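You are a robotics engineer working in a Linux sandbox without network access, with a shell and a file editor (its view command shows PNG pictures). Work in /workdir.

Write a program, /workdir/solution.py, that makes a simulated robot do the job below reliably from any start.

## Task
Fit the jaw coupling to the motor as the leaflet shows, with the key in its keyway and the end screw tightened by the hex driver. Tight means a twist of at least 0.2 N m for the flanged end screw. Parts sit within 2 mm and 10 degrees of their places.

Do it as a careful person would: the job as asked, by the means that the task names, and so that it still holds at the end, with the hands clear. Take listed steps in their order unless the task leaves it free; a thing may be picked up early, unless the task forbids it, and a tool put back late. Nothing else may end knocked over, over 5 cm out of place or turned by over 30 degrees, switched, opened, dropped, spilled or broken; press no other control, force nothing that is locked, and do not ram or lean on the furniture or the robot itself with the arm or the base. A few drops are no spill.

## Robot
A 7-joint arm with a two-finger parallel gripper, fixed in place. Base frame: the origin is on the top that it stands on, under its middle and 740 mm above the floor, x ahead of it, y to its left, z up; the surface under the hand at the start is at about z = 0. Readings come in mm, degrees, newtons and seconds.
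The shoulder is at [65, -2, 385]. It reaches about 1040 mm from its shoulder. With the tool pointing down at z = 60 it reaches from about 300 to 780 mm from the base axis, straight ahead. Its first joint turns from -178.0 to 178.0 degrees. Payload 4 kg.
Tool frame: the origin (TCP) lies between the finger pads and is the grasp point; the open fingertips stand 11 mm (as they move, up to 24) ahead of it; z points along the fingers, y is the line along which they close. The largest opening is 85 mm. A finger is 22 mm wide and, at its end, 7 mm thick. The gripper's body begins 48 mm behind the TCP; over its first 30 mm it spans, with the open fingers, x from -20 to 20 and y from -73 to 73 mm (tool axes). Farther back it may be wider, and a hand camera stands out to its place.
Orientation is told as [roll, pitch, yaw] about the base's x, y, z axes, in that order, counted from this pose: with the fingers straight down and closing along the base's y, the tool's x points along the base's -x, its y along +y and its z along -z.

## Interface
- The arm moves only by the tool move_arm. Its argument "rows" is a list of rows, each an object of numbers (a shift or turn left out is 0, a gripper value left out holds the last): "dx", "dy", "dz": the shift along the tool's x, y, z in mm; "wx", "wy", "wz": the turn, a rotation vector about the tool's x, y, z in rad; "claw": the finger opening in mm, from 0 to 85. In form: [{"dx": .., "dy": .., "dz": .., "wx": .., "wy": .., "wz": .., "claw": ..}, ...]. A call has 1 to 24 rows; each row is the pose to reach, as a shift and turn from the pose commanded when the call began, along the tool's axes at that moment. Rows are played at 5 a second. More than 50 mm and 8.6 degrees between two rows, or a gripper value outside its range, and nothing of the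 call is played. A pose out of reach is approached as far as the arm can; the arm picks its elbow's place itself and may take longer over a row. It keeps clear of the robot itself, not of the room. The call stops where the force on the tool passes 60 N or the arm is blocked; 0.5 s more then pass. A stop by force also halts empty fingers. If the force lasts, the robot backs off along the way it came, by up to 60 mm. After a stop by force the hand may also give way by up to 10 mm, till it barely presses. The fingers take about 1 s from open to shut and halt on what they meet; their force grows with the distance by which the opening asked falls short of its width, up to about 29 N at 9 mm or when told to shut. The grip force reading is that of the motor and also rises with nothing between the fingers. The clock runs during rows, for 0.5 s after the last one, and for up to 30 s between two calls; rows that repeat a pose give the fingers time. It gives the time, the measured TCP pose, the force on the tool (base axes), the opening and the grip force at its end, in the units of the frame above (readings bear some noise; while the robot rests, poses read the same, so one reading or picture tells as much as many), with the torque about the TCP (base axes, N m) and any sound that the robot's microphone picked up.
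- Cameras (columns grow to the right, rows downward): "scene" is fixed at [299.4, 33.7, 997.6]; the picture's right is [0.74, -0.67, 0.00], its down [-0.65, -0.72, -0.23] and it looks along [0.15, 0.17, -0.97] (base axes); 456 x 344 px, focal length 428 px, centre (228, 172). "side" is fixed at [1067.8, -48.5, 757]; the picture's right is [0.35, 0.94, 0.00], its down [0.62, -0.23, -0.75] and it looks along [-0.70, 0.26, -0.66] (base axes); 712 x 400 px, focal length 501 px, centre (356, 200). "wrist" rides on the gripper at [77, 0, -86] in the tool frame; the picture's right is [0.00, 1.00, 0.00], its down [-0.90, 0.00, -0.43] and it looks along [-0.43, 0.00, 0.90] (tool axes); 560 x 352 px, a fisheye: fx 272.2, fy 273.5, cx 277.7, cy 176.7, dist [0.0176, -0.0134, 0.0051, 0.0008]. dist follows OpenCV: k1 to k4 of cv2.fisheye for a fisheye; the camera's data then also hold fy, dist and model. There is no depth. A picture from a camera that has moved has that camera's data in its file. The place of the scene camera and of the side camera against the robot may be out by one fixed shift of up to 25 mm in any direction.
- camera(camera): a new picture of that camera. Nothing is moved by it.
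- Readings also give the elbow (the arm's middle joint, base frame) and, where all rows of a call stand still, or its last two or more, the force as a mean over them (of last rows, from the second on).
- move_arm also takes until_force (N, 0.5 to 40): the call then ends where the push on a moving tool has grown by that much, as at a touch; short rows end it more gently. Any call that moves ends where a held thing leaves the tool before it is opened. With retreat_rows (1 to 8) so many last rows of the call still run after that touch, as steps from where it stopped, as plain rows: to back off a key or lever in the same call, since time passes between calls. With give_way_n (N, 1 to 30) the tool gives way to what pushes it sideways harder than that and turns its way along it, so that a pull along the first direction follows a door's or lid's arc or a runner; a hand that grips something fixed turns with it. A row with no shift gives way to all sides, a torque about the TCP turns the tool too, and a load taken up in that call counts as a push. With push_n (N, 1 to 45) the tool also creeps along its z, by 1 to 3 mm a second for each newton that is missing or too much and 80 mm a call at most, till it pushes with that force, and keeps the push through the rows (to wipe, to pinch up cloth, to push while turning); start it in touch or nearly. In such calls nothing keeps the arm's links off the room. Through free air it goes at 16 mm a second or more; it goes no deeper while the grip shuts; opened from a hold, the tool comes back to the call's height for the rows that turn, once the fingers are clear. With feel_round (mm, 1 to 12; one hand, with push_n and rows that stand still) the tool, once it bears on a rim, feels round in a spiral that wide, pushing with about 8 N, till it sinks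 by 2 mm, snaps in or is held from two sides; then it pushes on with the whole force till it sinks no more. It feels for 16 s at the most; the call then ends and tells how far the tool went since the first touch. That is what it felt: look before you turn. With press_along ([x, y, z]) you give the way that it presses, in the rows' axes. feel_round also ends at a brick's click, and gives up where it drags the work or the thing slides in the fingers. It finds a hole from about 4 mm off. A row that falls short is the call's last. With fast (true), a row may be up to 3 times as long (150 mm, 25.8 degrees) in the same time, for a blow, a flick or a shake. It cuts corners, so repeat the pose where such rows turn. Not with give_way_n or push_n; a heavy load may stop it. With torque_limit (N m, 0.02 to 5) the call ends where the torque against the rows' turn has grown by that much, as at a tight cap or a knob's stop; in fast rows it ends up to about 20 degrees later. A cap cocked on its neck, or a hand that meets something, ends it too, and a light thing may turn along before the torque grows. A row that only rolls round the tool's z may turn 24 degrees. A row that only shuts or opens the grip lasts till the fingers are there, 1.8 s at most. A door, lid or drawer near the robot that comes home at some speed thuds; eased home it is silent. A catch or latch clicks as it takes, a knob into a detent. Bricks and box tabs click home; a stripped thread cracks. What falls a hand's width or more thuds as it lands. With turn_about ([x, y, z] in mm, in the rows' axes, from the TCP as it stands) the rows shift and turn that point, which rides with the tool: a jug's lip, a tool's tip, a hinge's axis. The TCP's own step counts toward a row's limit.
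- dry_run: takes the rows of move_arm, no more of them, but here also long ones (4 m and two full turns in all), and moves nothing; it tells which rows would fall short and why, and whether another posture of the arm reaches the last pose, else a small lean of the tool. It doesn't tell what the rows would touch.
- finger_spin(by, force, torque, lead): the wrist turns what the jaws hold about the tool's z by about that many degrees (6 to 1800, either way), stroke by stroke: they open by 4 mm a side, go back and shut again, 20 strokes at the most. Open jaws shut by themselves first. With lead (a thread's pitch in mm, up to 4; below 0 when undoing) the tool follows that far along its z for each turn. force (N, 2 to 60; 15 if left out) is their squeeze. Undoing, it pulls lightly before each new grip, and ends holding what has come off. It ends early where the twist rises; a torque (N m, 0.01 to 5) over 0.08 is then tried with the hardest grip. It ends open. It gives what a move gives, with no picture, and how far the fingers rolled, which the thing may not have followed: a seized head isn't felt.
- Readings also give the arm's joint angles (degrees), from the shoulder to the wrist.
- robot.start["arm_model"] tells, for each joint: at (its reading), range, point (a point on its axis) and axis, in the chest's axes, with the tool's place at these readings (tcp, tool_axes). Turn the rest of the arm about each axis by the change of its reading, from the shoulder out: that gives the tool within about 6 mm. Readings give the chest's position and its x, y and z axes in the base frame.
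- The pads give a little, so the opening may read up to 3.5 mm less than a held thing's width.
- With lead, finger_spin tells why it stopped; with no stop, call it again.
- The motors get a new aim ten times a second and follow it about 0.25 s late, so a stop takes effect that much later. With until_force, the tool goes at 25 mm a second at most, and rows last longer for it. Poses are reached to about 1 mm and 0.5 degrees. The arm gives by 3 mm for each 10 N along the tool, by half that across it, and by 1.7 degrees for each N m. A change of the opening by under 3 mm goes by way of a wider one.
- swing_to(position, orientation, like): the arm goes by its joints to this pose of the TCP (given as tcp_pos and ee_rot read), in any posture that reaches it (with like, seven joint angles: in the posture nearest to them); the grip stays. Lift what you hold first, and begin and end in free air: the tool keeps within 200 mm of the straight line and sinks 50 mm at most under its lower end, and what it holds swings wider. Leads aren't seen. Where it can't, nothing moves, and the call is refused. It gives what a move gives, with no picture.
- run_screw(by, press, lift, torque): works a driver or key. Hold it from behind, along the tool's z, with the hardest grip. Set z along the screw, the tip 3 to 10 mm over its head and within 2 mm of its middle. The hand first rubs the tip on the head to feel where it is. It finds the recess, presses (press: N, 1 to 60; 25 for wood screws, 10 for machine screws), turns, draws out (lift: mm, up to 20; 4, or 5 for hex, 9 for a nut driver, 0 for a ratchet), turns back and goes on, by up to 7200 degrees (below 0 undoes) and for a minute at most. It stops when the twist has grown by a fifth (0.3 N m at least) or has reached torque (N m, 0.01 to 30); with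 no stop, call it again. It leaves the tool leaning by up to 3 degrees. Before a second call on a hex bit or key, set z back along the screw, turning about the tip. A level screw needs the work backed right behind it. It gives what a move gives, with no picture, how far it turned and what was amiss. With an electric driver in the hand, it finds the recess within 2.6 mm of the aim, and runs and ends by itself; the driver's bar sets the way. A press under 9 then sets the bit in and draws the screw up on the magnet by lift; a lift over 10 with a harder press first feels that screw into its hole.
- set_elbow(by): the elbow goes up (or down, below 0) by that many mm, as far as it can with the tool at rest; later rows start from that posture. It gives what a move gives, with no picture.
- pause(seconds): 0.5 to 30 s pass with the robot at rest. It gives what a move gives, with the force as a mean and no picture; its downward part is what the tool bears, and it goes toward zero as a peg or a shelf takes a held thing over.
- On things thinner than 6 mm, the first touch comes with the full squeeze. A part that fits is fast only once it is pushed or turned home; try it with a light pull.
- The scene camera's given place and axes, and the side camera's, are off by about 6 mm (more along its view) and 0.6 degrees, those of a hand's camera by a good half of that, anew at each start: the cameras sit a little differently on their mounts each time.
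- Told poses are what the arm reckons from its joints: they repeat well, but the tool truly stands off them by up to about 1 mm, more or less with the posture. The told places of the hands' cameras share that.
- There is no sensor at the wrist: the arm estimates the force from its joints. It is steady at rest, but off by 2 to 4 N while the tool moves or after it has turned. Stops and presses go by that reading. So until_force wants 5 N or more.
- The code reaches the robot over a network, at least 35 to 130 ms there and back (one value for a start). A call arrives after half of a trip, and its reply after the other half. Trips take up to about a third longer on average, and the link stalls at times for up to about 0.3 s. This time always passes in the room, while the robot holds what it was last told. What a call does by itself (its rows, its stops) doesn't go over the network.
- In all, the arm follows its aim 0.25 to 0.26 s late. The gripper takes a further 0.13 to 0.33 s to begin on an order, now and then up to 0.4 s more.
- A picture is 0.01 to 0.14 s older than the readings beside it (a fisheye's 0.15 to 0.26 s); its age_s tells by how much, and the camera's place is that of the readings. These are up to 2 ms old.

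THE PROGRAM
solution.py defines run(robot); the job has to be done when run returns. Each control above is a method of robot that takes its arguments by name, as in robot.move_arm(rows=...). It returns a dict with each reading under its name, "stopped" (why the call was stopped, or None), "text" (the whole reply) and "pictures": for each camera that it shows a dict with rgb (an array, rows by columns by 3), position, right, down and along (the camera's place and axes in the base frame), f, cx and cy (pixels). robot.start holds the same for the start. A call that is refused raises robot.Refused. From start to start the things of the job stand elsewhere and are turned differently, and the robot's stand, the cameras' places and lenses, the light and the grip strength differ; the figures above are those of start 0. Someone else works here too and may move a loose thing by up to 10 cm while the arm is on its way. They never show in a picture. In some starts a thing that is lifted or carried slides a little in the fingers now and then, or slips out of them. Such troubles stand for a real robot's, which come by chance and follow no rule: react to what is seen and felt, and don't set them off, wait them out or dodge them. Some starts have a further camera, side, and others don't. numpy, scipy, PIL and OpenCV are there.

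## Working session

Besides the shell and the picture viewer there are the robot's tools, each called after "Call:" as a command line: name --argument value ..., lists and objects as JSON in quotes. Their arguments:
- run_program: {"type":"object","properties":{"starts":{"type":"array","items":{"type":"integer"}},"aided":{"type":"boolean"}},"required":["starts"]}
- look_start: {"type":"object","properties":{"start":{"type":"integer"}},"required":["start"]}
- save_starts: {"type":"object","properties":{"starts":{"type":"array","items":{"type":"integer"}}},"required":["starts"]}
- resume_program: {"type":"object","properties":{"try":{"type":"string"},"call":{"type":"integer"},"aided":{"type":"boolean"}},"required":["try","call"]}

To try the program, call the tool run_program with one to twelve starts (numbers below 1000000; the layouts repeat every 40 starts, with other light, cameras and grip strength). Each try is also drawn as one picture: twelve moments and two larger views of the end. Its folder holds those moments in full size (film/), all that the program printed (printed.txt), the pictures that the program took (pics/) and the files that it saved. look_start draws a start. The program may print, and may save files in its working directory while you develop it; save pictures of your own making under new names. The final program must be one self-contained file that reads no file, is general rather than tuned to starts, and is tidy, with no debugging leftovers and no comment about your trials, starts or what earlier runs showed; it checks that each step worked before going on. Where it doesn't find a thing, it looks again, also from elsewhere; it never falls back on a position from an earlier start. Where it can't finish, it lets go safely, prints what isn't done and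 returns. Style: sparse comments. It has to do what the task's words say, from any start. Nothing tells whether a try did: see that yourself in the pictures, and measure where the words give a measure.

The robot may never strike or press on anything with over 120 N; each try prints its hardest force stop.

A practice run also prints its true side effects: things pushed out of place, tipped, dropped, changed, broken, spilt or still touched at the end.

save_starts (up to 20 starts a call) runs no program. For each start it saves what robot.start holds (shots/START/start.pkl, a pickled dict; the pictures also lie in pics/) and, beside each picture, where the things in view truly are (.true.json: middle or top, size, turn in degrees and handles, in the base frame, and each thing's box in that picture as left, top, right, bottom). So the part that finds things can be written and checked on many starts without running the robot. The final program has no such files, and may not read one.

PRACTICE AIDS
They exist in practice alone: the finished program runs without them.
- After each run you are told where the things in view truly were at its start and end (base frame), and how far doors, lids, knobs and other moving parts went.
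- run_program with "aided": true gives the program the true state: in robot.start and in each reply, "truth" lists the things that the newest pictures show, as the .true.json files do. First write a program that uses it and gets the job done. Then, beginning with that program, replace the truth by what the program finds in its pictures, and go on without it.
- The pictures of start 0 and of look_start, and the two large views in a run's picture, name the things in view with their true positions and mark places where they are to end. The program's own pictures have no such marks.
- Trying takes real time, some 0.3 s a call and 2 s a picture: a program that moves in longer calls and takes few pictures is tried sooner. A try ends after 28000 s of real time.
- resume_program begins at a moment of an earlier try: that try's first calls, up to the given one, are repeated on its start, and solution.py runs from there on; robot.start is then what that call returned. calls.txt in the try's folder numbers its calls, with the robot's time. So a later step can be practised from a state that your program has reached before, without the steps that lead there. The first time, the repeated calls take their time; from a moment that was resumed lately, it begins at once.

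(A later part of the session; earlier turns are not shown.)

```bash
cd /workdir/dev; cat src/5_arm.py src/6_bench.py
```

```text
# ---------------------------------------------------------------- the arm

SHOULDER = np.array([60.0, 0.0, 385.0])
UPPER_ARM, FOREARM, HAND_LENGTH = 420.8, 314.3, 309.5
CAMERA = np.array([77.0, 0.0, -86.0])


def posture(pose):
    """Elbow, wrist and the joint angles 1, 2, 4, 5, 6, 7 with the elbow up; None out of reach."""
    T = hand_frame(pose)
    wrist = T[:3, 3] - HAND_LENGTH * T[:3, 2]
    span = wrist - SHOULDER
    reach = norm(span)
    if not 255 < reach < 722:
        return None
    j1 = heading(span)
    out, across = radial(j1), radial(j1 + 90)
    rise = np.degrees(np.arccos((UPPER_ARM ** 2 + reach ** 2 - FOREARM ** 2) / (2 * UPPER_ARM * reach)))
    j2 = angle_between(span, Z) - rise
    elbow = SHOULDER + UPPER_ARM * (out * np.sin(np.radians(j2)) + Z * np.cos(np.radians(j2)))
    fore = (wrist - elbow) / FOREARM
    hinge = np.cross(fore, T[:3, 2]) + 1e-3 * across
    side = np.sign(hinge @ across) or 1
    hinge *= side / norm(hinge)
    j5 = np.degrees(np.arctan2(np.cross(across, hinge) @ fore, across @ hinge))
    j7 = np.degrees(np.arctan2(np.cross(hinge, T[:3, 1]) @ T[:3, 2], -hinge @ T[:3, 1]))
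    joints = j1, j2, angle_between(elbow - SHOULDER, fore), j5, side * angle_between(fore, T[:3, 2]), j7
    return elbow, wrist, np.array(joints)


def reachable(pose):
    found = posture(pose)
    return found is not None and 268 < norm(found[1] - SHOULDER) < 706 and (abs(found[2]) < [105, 110, 145, 140, 112, 158]).all()


def in_reach(pose):
    """The pose, moved level toward or away from the shoulder as far as the arm's length and the bend of its wrist ask."""
    span = pose[:3] - HAND_LENGTH * hand_frame(pose)[:3, 2] - SHOULDER
    for longest in range(712, 560, -6):
        level = np.sqrt(max(np.clip(norm(span), 266, longest) ** 2 - span[2] ** 2, 1))
        moved = pose + np.r_[span[:2] * (level / norm(span[:2]) - 1), 0, 0, 0]
        if (found := posture(moved)) is None or found[2][4] < 115:
            break
    return moved


def raised(pose, by):
    return pose + [0, 0, by, 0, 0]


def to_polar(pose):
    """Radius and bearing from the shoulder, height, yaw against the bearing, tilt."""
    bearing = heading(pose[:2] - SHOULDER[:2])
    return np.array([norm(pose[:2] - SHOULDER[:2]), bearing, pose[2], wrap(pose[3] - bearing - 180), pose[4]])


def from_polar(p):
    return np.r_[(SHOULDER + p[0] * radial(p[1]))[:2], p[2], p[1] + p[3] + 180, p[4]]


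def arc(a, b):
    """Poses from a to b round the shoulder, never turning the wrist through its end stop."""
    p, q = to_polar(a), to_polar(b)
    d = q - p
    length = norm([d[0], np.radians(d[1]) * max(p[0], q[0]), d[2]])
    n = int(max(length / 44, np.hypot(d[1] + d[3], d[4]) / 7.8)) + 1
    return [from_polar(p + d * i / n) for i in range(1, n + 1)]


def line(a, b, step=44, angle=7.8):
    d = np.asarray(b, float) - a
    d[3] = wrap(d[3])
    n = int(max(norm(d[:3]) / step, norm(d[3:]) / angle)) + 1
    return [a + d * i / n for i in range(1, n + 1)]


def as_rows(start, poses):
    rows, last = [], np.zeros(3)
    for pose in poses:
        T = inv(start) @ hand_frame(pose)
        short = Rotation.from_matrix(T[:3, :3]).as_rotvec()
        last = min(short, short * (1 - 2 * np.pi / max(norm(short), 1)), key=lambda w: norm(w - last))
        rows.append(dict(zip(('dx', 'dy', 'dz', 'wx', 'wy', 'wz'), np.r_[T[:3, 3], last].tolist())))
    return rows


class Arm:
    def __init__(self, robot):
        self.robot = robot
        self.mount = np.zeros(6)
        self.note(robot.start)

    def note(self, reply):
        self.T = shift(*reply['tcp_pos'])
        self.T[:3, :3] = Rotation.from_euler('xyz', reply['ee_rot'], degrees=True).as_matrix() @ np.diag([-1, 1, -1])
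        self.pose = hand_pose(self.T)
        self.width, self.joints = reply['width'], np.array(reply['joint angles'])
        self.force, self.twist = np.array(reply['ft_force']), float(self.T[:3, 2] @ reply['ft_torque'])
        self.stopped = reply.get('stopped')

    def play(self, poses, claw=None, **options):
        """Runs through the poses; False if the arm was stopped or fell short."""
        poses = [p for a, b in zip([self.pose, *poses], poses) for p in line(a, b, 48, 8.3)]
        for i in range(0, len(poses), 24):
            rows, end = as_rows(self.T, poses[i:i + 24]), hand_frame(poses[i:i + 24][-1])
            if claw is not None:
                rows = [dict(row, claw=float(claw)) for row in rows]
            self.note(self.robot.move_arm(rows=rows, **options))
            if self.stopped or norm(self.T[:3, 3] - end[:3, 3]) > 15 or turned(self.T, end) > 4:
                return False
        return True

    def move(self, pose, tolerance=1.5):
        for _ in range(4):
            if norm(self.pose[:3] - pose[:3]) < tolerance and turned(self.T, hand_frame(pose)) < tolerance:
                return
            self.play(line(self.pose, pose))
        if norm(self.pose[:3] - pose[:3]) > 3:
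            raise Trouble('the arm does not get to its goal')

    def rise(self, by):
        self.move(in_reach(raised(self.pose, by)))

    def feel(self, pose, force, step=1.5):
        """Goes gently toward the pose; True if it touched something on the way."""
        return not self.play(line(self.pose, pose, step), until_force=force)

    def can_follow(self, poses):
        reply = self.robot.dry_run(rows=as_rows(self.T, poses[::-(len(poses) // 24 + 1)][::-1]))
        return 'row' not in str(reply.get('would fall short'))

    def swing(self, pose):
        j1, j2, j4, j5, j6, j7 = posture(pose)[2].tolist()
        angles = Rotation.from_matrix(hand_frame(pose)[:3, :3] @ np.diag([-1, 1, -1])).as_euler('xyz', degrees=True)
        try:
            self.note(self.robot.swing_to(position=pose[:3].tolist(), orientation=angles.tolist(), like=[j1, j2, 0, j4, j5, j6, j7]))
        except self.robot.Refused:
            return False
        return True

    def claw(self, width):
        self.note(self.robot.move_arm(rows=[{'claw': float(width)}]))

    def rest(self):
        self.note(self.robot.pause(seconds=0.5))

    def look(self):
        self.rest()
        return View(self.robot.camera(camera='wrist')['pictures']['wrist'], self.T, self.width, self.mount)


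def vantage(point, distance, yaw, tilt):
    """The hand pose that shows the point at that distance in the clear part of the picture."""
    aim = CAMERA + distance * np.array([-np.sin(np.radians(13)), 0, np.cos(np.radians(13))])
    return np.r_[point - hand_frame([0, 0, 0, yaw, tilt])[:3, :3] @ aim, yaw, tilt]



# ---------------------------------------------------------------- the bench: what is where, and moving among it

def over_bench(pose, width):
    lowest = [apply(hand_frame(pose), piece)[:, 2].min() for piece in hand_shape(round(width)).pieces]
    return min(lowest) > 0.4 and min(lowest[6:]) > 8


class Bench:
    def __init__(self, robot):
        self.arm = Arm(robot)
        self.where = {PLINTH: np.eye(4)}
        self.held, self.hold, self.held_width = None, None, 0.0
        self.open_wood, self.last_seen = None, {}

    def others(self, *left_out):
        return [(shape, T) for shape, T in self.where.items() if shape not in left_out]

    def in_front(self, view, shape):
        """What may hide that shape in the view."""
        return self.others(shape) + ([(self.held.shape, view.hand @ self.hold)] if self.held else [])

    def gap(self, pose, width, *left_out):
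        """How far the hand keeps from the things on the bench; negative if it would meet the bench itself."""
        return clearance(hand_shape(round(width)), hand_frame(pose), self.others(*left_out)) if over_bench(pose, width) else -1.0

    def load_gap(self, pose):
        return clearance(self.held.shape, hand_frame(pose) @ self.hold, self.others()) if self.held else 30

    def route(self, goal, width):
        def gap(pose):
            return min(self.load_gap(pose), self.gap(pose, width))

        start = self.arm.pose
        tight = min(gap(start), gap(goal), 14) - 4
        for height in sorted({max(start[2], goal[2], h) for h in range(0, 500, 55)}):
            a, b = (in_reach(np.r_[p[:2], height, p[3:]]) for p in (start, goal))
            up, over, down = ([in_reach(p) for p in leg] for leg in (line(start, a), arc(a, b), line(b, goal)))
            short = len(over) == 1
            if all(gap(p) > (tight if short else 16) for p in [a] + over) and all(gap(p) > tight for p in up + down):
                return up + over + down
        return None

    def travel(self, goal, width=None):
        """width is the opening that an empty hand takes on the way."""
        goal = in_reach(goal)
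        for _ in range(3):
            path = self.route(goal, max(width or 0, self.arm.width))
            if path is None:
                break
            arrived = self.arm.play(path, claw=width)
            self.check_hold(wait=not arrived)
            if arrived:
                return
        raise Trouble('the way is blocked')

    def check_hold(self, wait=False):
        if self.held and wait:
            self.arm.rest()
        if self.held and self.arm.width < self.held_width - 3:
            part, self.held = self.held, None
            self.lose(part, self.arm.T @ self.hold)
            raise Trouble(f'the {part.name} slipped out of the fingers')

    def view_of(self, point, distance, yaw=0.0, tilt=-13.0):
        """A picture of the point from about that distance; None if the arm cannot get there."""
        width = self.arm.width if self.held else 85
        polar = to_polar(vantage(point, distance, heading(point - SHOULDER) + 180 + yaw, tilt))
        pose = in_reach(from_polar(np.clip(polar, [230, -95, 0, -150, -40], [800, 92, 500, 150, 40])))
        while min(self.gap(pose, width), self.load_gap(pose)) < 20:
            pose = in_reach(raised(pose, 30))
        path = self.route(pose, width)
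        if path is None or not self.arm.can_follow(path):
            return None
        self.travel(pose, None if self.held else width)
        return self.arm.look()

    def sweep(self, centre, wide=1.0):
        bearing = heading(centre - SHOULDER)
        stops = [(out, side * 160) for side in (-1, 1) for out in (-220, -70, 80, 230)[::-side]]
        views = [self.view_of(centre * [1, 1, 0] + wide * (out * radial(bearing) + side * radial(bearing + 90)), 410) for out, side in stops]
        return [v for v in views if v]

    def find_motor(self):
        """Looks where the fixed camera aims first, then all along the bench."""
        scene = self.arm.robot.start['pictures']['scene']
        eye, along = np.array(scene['position']), np.array(scene['along'])
        aim = heading(eye - along * eye[2] / along[2] - SHOULDER)
        self.arm.play(line(self.arm.pose, np.r_[self.arm.pose[:2], 420, self.arm.pose[3:]]), claw=85)
        any(self.arm.swing(from_polar([480, bearing, 400, 0, -13])) for bearing in (np.clip(aim, -45, 45), 0, -30))
        for bearing in (aim, 0, 40, 80, -40, -80):
            self.travel(from_polar([480, bearing, 400, 0, -13]))
            first = self.arm.look()
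            for _, xy in motor_spots([first], SHOULDER + 500 * radial(bearing)):
                view = self.view_of(np.r_[xy, 125], 270)
                value, T = scan(MOTOR, [view], upright(*xy), 21, 1.5, np.arange(0, 90, 3)) if view else (0, None)
                if value > 0.45:
                    return slid(T, *fit(MOTOR, [view], lambda x, v: slid(T, *x), [3, 3, 3])), [view, first]
        raise Trouble('the motor is not to be seen')

    def survey(self):
        motor, first = self.find_motor()
        centre = motor[:3, 3]
        views = [self.view_of(centre + 125 * Z, 190, yaw, tilt) for yaw, tilt in ((-45, -10), (-135, 10), (45, 10), (135, -10))]
        views = [v for v in views if v] + first + self.sweep(centre)
        self.arm.mount, self.where[MOTOR] = calibrate(views, motor)
        for shape, find in ((LEAFLET, find_leaflet), (STAND, find_stand)):
            self.note(shape, find(views, centre, self.others(shape)))
            if shape not in self.where:
                views += self.sweep(centre, 1.7)
                self.note(shape, find(views, centre, self.others()))
        self.open_wood = Plan(views, centre, 500, 10)
        for part in (HEX_DRIVER, *PARTS):
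            self.note(part.shape, locate(part, views, centre, 440, self.others()))

    def note(self, shape, T):
        if T is None:
            self.where.pop(shape, None)
        else:
            self.where[shape] = T

    def stand_moved(self, views):
        """Notes the stand anew, and says so, if the views clearly have it somewhere else."""
        others = self.in_front(views[-1], STAND)
        if STAND in self.where and agreement(STAND, views, self.where[STAND][None], others)[0] > 0.45:
            return False
        T = find_stand(views, views[-1].eye, others)
        if T is None or agreement(STAND, views, T[None], others)[0] < 0.55:
            return False
        self.where[STAND] = T
        return True

    def examine(self, part, spot, half):
        """Looks for the part round that spot from three sides, which also tells how it rests."""
        views = [v for yaw in (-80, 0, 80) if (v := self.view_of(spot * [1, 1, 0], 250, yaw, 12))]
        if views and part is HEX_DRIVER:
            self.stand_moved(views)
        self.note(part.shape, locate(part, views, spot, half, self.others()) if views else None)
        return part.shape in self.where

    def search(self, part):
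        """Looks round where the part last was, then over the whole bench."""
        if part in self.last_seen and self.examine(part, self.last_seen[part], 160):
            return
        centre = self.where[MOTOR][:3, 3]
        for wide, half in ((1.0, 440), (1.7, 620)):
            T = locate(part, self.sweep(centre, wide), centre, half, self.others())
            if T is not None and self.examine(part, apply(T, part.shape.middle), 70):
                return
        raise Trouble(f'the {part.name} is not to be seen')

    def lose(self, part, T):
        """Forgets the part's pose, but not that it was last at T."""
        self.last_seen[part] = apply(T, part.shape.middle)
        self.note(part.shape, None)
```

```bash
cd /workdir/dev; cat src/7_hands.py src/8_job.py
```

```text
# ---------------------------------------------------------------- picking up and putting down

def pose_for(T, hold):
    """The hand pose that brings a part, held so, to T."""
    pose = hand_pose(T @ inv(hold))
    pose[:3] += T[:3, 3] - (hand_frame(pose) @ hold)[:3, 3]
    return pose


def awkward(pose):
    return 0.012 * abs(to_polar(pose)[3]) + 0.05 * abs(pose[4])


def pinch_of(hold):
    """The point of a held part's axis that lies between the pads, in the part's own frame."""
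    return Z * apply(inv(hold), 12 * Z)[2]


def right_way_up(part, T):
    return reversed_pose(part.shape, T) if part in REVERSIBLE and tilt_of(T) > 135 else T


def tipped(part, T):
    return tilt_of(right_way_up(part, T))


def rests(part, T, hold, width):
    """The poses in which a part, now at T and held so, can be left on the bench by leaning the hand."""
    tilt, stable = hand_pose(T @ inv(hold))[4], part.fallen + (0,) * (part is not HEX_DRIVER)
    for change in sorted({0, *(round(side * (tilt_of(T) - goal)) for goal in (0, 90, 180) for side in (1, -1))}, key=abs):
        rest = grounded(part.shape, hand_frame([0, 0, 0, 0, tilt + change]) @ hold)
        if abs(tilt + change) < 59 and min(abs(tipped(part, rest) - goal) for goal in stable) < 4 and over_bench(pose_for(rest, hold), width + 12):
            yield rest


@dataclass
class Grasp:
    hold: np.ndarray  # the part's pose in the tool frame
    width: float
    opening: float
    merit: float


class Hands(Bench):
    taken = None   # the hold as last known for sure
    caution = 0.0  # more room for the hand after it has met something

    def grasps(self, part, T, grip, tilts, across=0):
        """The grasps of the part at T that the arm reaches and that touch nothing else."""
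        height, depth, width = grip
        floor = T[2, 3] + (16.9 if part is END_SCREW and grip == part.grip else 0.9) if tilt_of(T) < 20 else 0.9
        if 20 < tilt_of(T) < 160:
            yaws = heading(T[:3, 2]) + np.array([0, 180]) + across
        else:
            yaws = heading(T[:3, 0]) + 90 + np.array(part.faces)
        for yaw, tilt in product(yaws, tilts):
            pose = np.r_[apply(T, height * Z) - (fingertip(width) - depth) * hand_frame([0, 0, 0, yaw, tilt])[:3, 2], yaw, tilt]
            pose[2] += max(0, floor - apply(hand_frame(pose), hand_shape(width).points)[:, 2].min())
            if reachable(pose) and reachable(raised(pose, 60)):
                for room, least in ((16, 7), (7, 1.5)):
                    gap = self.gap(pose, width + room, part.shape)
                    if gap > least + self.caution:
                        yield Grasp(inv(hand_frame(pose)) @ T, width, width + room, min(gap, 12) / 2 + room / 3 - awkward(pose))
                        break

    def any_grasps(self, part, T):
        """All the grasps by which a part at T can be moved, whether or not they serve to fit it."""
        height, depth, width = part.grip
        tilts = (-45, -55, 45, 55, -30, 30, -15, 15, 0) if tilt_of(T) > 20 else (0, -8, 8, -14, 14, -22, 22, -32, 32)
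        if part is SHAFT_KEY and tilt_of(T) > 20:
            for along in (12, 5, 19, -2, 26):
                yield from self.grasps(part, T, (along, depth, width), tilts)
            yield from self.grasps(part, T, (12, depth, 24), (0, -20, 20), across=90)
        elif part is END_SCREW:
            yield from self.grasps(part, T, (15.7, depth, 24), tilts)
            yield from self.grasps(part, T, part.grip, tilts[:5] * bool(tilt_of(T) < 20))
        else:
            yield from self.grasps(part, T, (height - 3 * (part is SHAFT_KEY), depth, width), tilts)

    def can_reach(self, pose, width):
        path = self.route(in_reach(raised(pose, 60)), width)
        return path is not None and self.arm.can_follow(path + [pose])

    def follow(self, part, views):
        """Corrects the part's pose from the views; False if the newest shows that it has been moved."""
        old, others = self.where[part.shape], self.others(part.shape)
        spot = apply(old, part.shape.middle)
        for some, half in ((views[-1:], 130), (views, 50))[:len(views)]:
            seen = locate(part, some, spot, half, others, tilt_of(old))
            if seen is None or norm(apply(seen, part.shape.middle) - spot) > 8:
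                return False
        self.where[part.shape] = like(part, seen, old)
        return angle_between(self.where[part.shape][:3, 2], old[:3, 2]) < 25

    def grip(self, part, grasp):
        """Closes on the part, watching it on the way down. False if it is no longer to be had that way."""
        def goal(height):
            return raised(pose_for(self.where[part.shape], grasp.hold), height)

        views, others = [], self.others(part.shape)
        for height in (120, 60):
            self.travel(goal(height), grasp.opening)
            views.append(self.arm.look())
            if not self.follow(part, views):
                self.lose(part, self.where[part.shape])
                return False
            if not reachable(goal(0)) or self.gap(goal(0), grasp.opening, part.shape) < 0:
                return False
        self.arm.move(goal(55), 0.7)
        touched = self.arm.feel(goal(0), 12, step=5)
        views.append(self.arm.look())
        T = self.where[part.shape] = refine(part, views, self.where[part.shape], others)
        before, now = (agreement(part.shape, [v], T[None], others)[0] for v in views[1:])
        if not touched and now > 0.5 * before:
            self.arm.move(goal(0), 0.3)
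            if self.close_on(part, grasp.width):
                return True
            self.arm.claw(grasp.opening)
        self.caution += 3 * touched
        self.lose(part, T)
        self.arm.rise(60)
        return False

    def close_on(self, part, width):
        self.arm.claw(0)
        if abs(self.arm.width - width) > 2.5:
            return False
        self.held, self.held_width, self.caution = part, self.arm.width, 0.0
        self.hold = self.taken = inv(self.arm.T) @ self.where.pop(part.shape)
        self.hold[1, 3] -= apply(self.hold, pinch_of(self.hold))[1]
        return True

    def lift(self, by):
        self.arm.rise(by)
        self.check_hold()

    def inspect_hold(self):
        """Looks how the part sits in the fingers now, and whether it has slid or turned; gives the picture."""
        view = self.arm.look()
        self.check_hold()
        part, others, taken = self.held, self.others(), view.hand @ self.taken
        large = part in (MOTOR_HUB, PUMP_HUB, COUPLING_SPIDER)
        axes = upright(*apply(taken, pinch_of(self.taken)), self.arm.pose[3])

        def moved(x):
            return axes @ nudge(np.r_[x[:5], 0]) @ inv(axes) @ taken @ turn(Z, x[5])

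        def value(x):
            return agreement(part.shape, [view], moved(x)[None], others)[0]

        def fitted(start, spread):
            return start + fit(part.shape, [view], lambda x, v: moved(start + x), spread, others=others)

        x = fitted(np.zeros(6), [0.6, 0.3, 0.4, 0.01, 0.7, 2 if large else 0.01])
        if large:
            grid = np.array([(a, 0, 0, 0, b, 0) for a, b in product((0, -0.8, 0.8, -1.6, 1.6), (0, -2, 2, -4, 4, -7, 7, -10, 10))], float)
            poses, drops = np.array([moved(g) for g in grid]), np.arange(0, 24, 0.5)
            values = np.array([agreement(part.shape, [view], shift(z=-d) @ poses, others) for d in drops])
            drop, best = np.unravel_index((values - 0.004 * norm(grid * [3, 0, 0, 0, 1, 0], axis=1)).argmax(), values.shape)
            spins = np.arange(-60, 60, 2) if part is PUMP_HUB else np.arange(-20, 21, 2)
            for start in (x, grid[best] - [0, 0, drops[drop], 0, 0, 0]):
                other = fitted(max((np.r_[start[:5], spin] for spin in spins), key=value), [0.7, 0.4, 0.8, 0.01, 1.5, 2])
                if value(other) > value(x) + 0.06:
                    x, self.taken = other, inv(view.hand) @ moved(other)
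        self.hold = inv(view.hand) @ moved(x)
        return view

    def let_go(self, ease):
        part, self.held = self.held, None
        self.where[part.shape] = self.arm.T @ self.hold
        self.arm.claw(min(self.arm.width + ease, 85))
        self.arm.rest()

    def free_spots(self, near, *left_out):
        """Spots of bare bench, some way apart, the nearest first."""
        plan, spots = self.open_wood, []
        out = norm(plan.xy - SHOULDER[:2], axis=-1)
        for xy in sorted(plan.xy[(plan.ring('wood', 0, 0, 70) > 0.9) & (out > 320) & (out < 650)], key=lambda xy: norm(xy - near[:2])):
            if all(norm(xy - spot) > 55 for spot in spots) and clearance(ELBOW_ROOM, upright(*xy), self.others(*left_out)) > 5:
                spots.append(xy)
                if len(spots) == 16:
                    break
        return spots

    def placings(self, part, rest, hold, width, spots):
        """Where on those spots the hand can put down a part that it holds so and that is to rest so; the best first."""
        goals = [(i, upright(*xy, 0, yaw) @ rest) for i, xy in enumerate(spots) for yaw in range(0, 360, 30)]
        for _, goal in sorted(goals, key=lambda g: 0.15 * g[0] + awkward(pose_for(g[1], hold))):
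            pose = pose_for(goal, hold)
            if reachable(pose) and reachable(raised(pose, 30)) and self.gap(pose, width + 12, part.shape) > 10:
                yield goal

    def set_aside(self, part, usable):
        """Moves a part that is out of reach, hemmed in or fallen to where usable(T) holds, or a step toward that."""
        T = self.where[part.shape]
        spots, judged = self.free_spots(T[:3, 3], part.shape), {}

        def helps(goal):
            goal = right_way_up(part, goal)
            key = tuple((goal[:3, 2:] * [4, 0.1]).round().flat)
            if key not in judged:
                next_tilts = (tipped(part, rest) for g in self.any_grasps(part, goal) for rest in rests(part, goal, g.hold, g.width))
                judged[key] = usable(goal) or any(tilt < tilt_of(goal) - 20 for tilt in next_tilts)
            return judged[key]

        ways = [(g.merit - 0.1 * abs(pinch_of(g.hold)[2] - part.shape.middle[2]) + 20 * (tipped(part, rest) < 8) - tipped(part, rest) / 9, g, rest)
                for g in self.any_grasps(part, T) for rest in rests(part, T, g.hold, g.width)]
        for _, grasp, rest in sorted(ways, key=lambda way: -way[0])[:30]:
            goal = next(filter(helps, islice(self.placings(part, rest, grasp.hold, grasp.width, spots), 70)), None)
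            if goal is not None and self.can_reach(pose_for(T, grasp.hold), grasp.opening):
                if self.grip(part, grasp):
                    self.lift(25)
                    self.put_down(goal)
                return
        raise Trouble(f'the {part.name} lies where the hand cannot take it')

    def put_down(self, T):
        part = self.held
        self.travel(raised(pose_for(T, self.hold), 20))
        self.inspect_hold()
        self.arm.move(raised(pose_for(T, self.hold), 4), 0.4)
        for _ in range(3):
            self.arm.feel(raised(pose_for(T, self.hold), -2.5), 6, step=0.7)
            if (self.arm.T @ self.hold)[2, 3] < T[2, 3] + 1.5:
                break
        self.let_go(12)
        self.where[part.shape] = right_way_up(part, T)
        self.arm.rise(60)

    def lay_down(self):
        """Puts what the hand holds on a free spot of the bench."""
        self.lift(30)
        part, T = self.held, self.arm.T @ self.hold
        spots = self.free_spots(T[:3, 3])
        leaning = grounded(part.shape, hand_frame([0, 0, 0, 0, -50]) @ self.hold)
        for rest in (*sorted(rests(part, T, self.hold, self.held_width), key=lambda rest: tipped(part, rest)), leaning):
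            for goal in self.placings(part, rest, self.hold, self.held_width, spots):
                return self.put_down(goal)
        raise Trouble(f'there is no place to put the {part.name} down')

    def fetch(self, part, merit, tilts=(0,)):
        """Ends with the part in the hand, by the grasp that merit(hold) rates best; it gives None for a useless one."""
        def useful(T):
            return ((g.merit + m, g) for g in self.grasps(part, T, part.grip, tilts) if (m := merit(g.hold)) is not None)

        for _ in range(9):
            if part.shape not in self.where:
                self.search(part)
            T = self.where[part.shape]
            best = [g for _, g in sorted(useful(T), key=lambda rated: -rated[0])[:12]]
            grasp = next((g for g in best if self.can_reach(pose_for(T, g.hold), g.opening)), None)
            if grasp is None:
                self.set_aside(part, lambda goal: any(useful(goal)))
            elif self.grip(part, grasp):
                return
        raise Trouble(f'the {part.name} could not be picked up')


# ---------------------------------------------------------------- fitting the parts

NUDGES = [(0, 0), (0, 0), (0.7, 0), (-0.7, 0), (0, 0.7), (0, -0.7), (1.4, 0), (-1.4, 0), (0.8, 1.2), (-0.8, -1.2)]


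class Fitter(Hands):
    def motor_in(self, view):
        """The motor's pose as this view has it, which takes up the arm's own error in this posture."""
        T = self.where[MOTOR]
        return slid(T, *fit(MOTOR, [view], lambda x, v: slid(T, *x), [1.5, 1.5, 0.4, 1], others=self.in_front(view, MOTOR)))

    def best_seat(self, part, hold):
        """The merit and the turn of the best way to seat a part that is held so."""
        best = (None, None)
        spins = np.arange(0, 360, part.period) if part.period else np.arange(0, 360, 30) - hand_pose(inv(hold))[3]
        for spin in spins if tilt_of(hold) > 160 else ():
            pose = pose_for(self.where[MOTOR] @ upright(0, part.seat[0], part.release, spin), hold)
            if reachable(pose) and reachable(raised(pose, 60)):
                merit = 2 * min(self.gap(pose, part.grip[2] + part.ease, part.shape), 1.5) - awkward(pose)
                if best[0] is None or merit > best[0]:
                    best = merit, spin
        return best

    def insert(self, part):
        spin, motor = self.best_seat(part, self.hold)[1], self.where[MOTOR]
        if spin is None:
            self.lay_down()
            raise Trouble(f'the {part.name} sits askew in the fingers')

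        def at(z, aside=(0, 0)):
            pose = pose_for(motor @ upright(0, part.seat[0], z, spin), self.hold)
            return pose + np.r_[rotated(aside, pose[3]), 0, 0, 0]

        self.travel(at(part.entry + 30))
        motor = self.motor_in(self.inspect_hold())
        for aside in NUDGES:
            self.arm.move(at(part.entry + 4), 0.4)
            motor = self.motor_in(self.inspect_hold())
            self.arm.move(at(part.entry + 2, aside), 0.2)
            for _ in range(2):
                self.arm.feel(at(part.release - 3 * (part.release == part.seat[1]), aside), 7, step=1.2)
                self.check_hold()
                foot = (self.arm.T @ self.hold)[2, 3] - motor[2, 3]
                if foot < part.release + 2:
                    self.let_go(part.ease)
                    self.where[part.shape] = self.where[MOTOR] @ upright(0, *part.seat, spin)
                    self.arm.rise(45)
                    return
                if foot > part.entry - 2:
                    break
            self.lift(part.entry + 4 - min(foot, part.entry))
        self.lay_down()
        raise Trouble(f'the {part.name} does not go into its place')

    def offset_of(self, part):
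        """How far above its seat the part stands on the motor, how far it is turned, and how well that fits."""
        self.arm.claw(70)
        views = [self.arm.look()]
        self.arm.move(in_reach(self.arm.pose + np.r_[55 * radial(self.arm.pose[3]), 0, 0]))
        views.append(self.arm.look())
        seat = inv(self.where[MOTOR]) @ self.where[part.shape]
        motors = {id(v): self.motor_in(v) for v in views}
        others = self.others(part.shape)

        def place(x, v):
            return motors[id(v)] @ slid(seat, 0, 0, x[1], x[0])

        def value(x):
            return np.mean([agreement(part.shape, [v], place(x, v)[None], others)[0] for v in views])

        turns = (0, -6, 6, -12, 12) if part is MOTOR_HUB else (0,)
        rough = np.array(max(product(np.arange(-2, 20.0), turns), key=value))
        x = rough + fit(part.shape, views, lambda x, v: place(rough + x, v), [1, 3 if part is MOTOR_HUB else 0.01], (2, 1.5, 1.2), others)
        return x[0], x[1], value(x)

    def take_again(self, part, T):
        """Takes a part that stands wrong on the motor by the grasp that put it there."""
        self.where[part.shape] = T
        pose = pose_for(T, self.hold)
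        self.travel(raised(pose, 30), part.grip[2] + part.ease)
        self.arm.feel(pose, 8)
        if not self.close_on(part, part.grip[2]):
            self.arm.claw(part.grip[2] + part.ease)
            self.arm.rise(45)
            self.lose(part, T)

    def mount(self, part):
        if not self.held:
            self.fetch(part, lambda hold: self.best_seat(part, hold)[0])
        self.lift(40)
        self.inspect_hold()
        self.insert(part)
        above, askew, match = self.offset_of(part)
        if above > (4 if part in (SHAFT_KEY, END_SCREW) else 1.5) or abs(askew) > 2.5 or match < 0.3:
            self.take_again(part, slid(self.where[part.shape], 0, 0, askew, above))
            raise Trouble(f'the {part.name} is not in its place')
```

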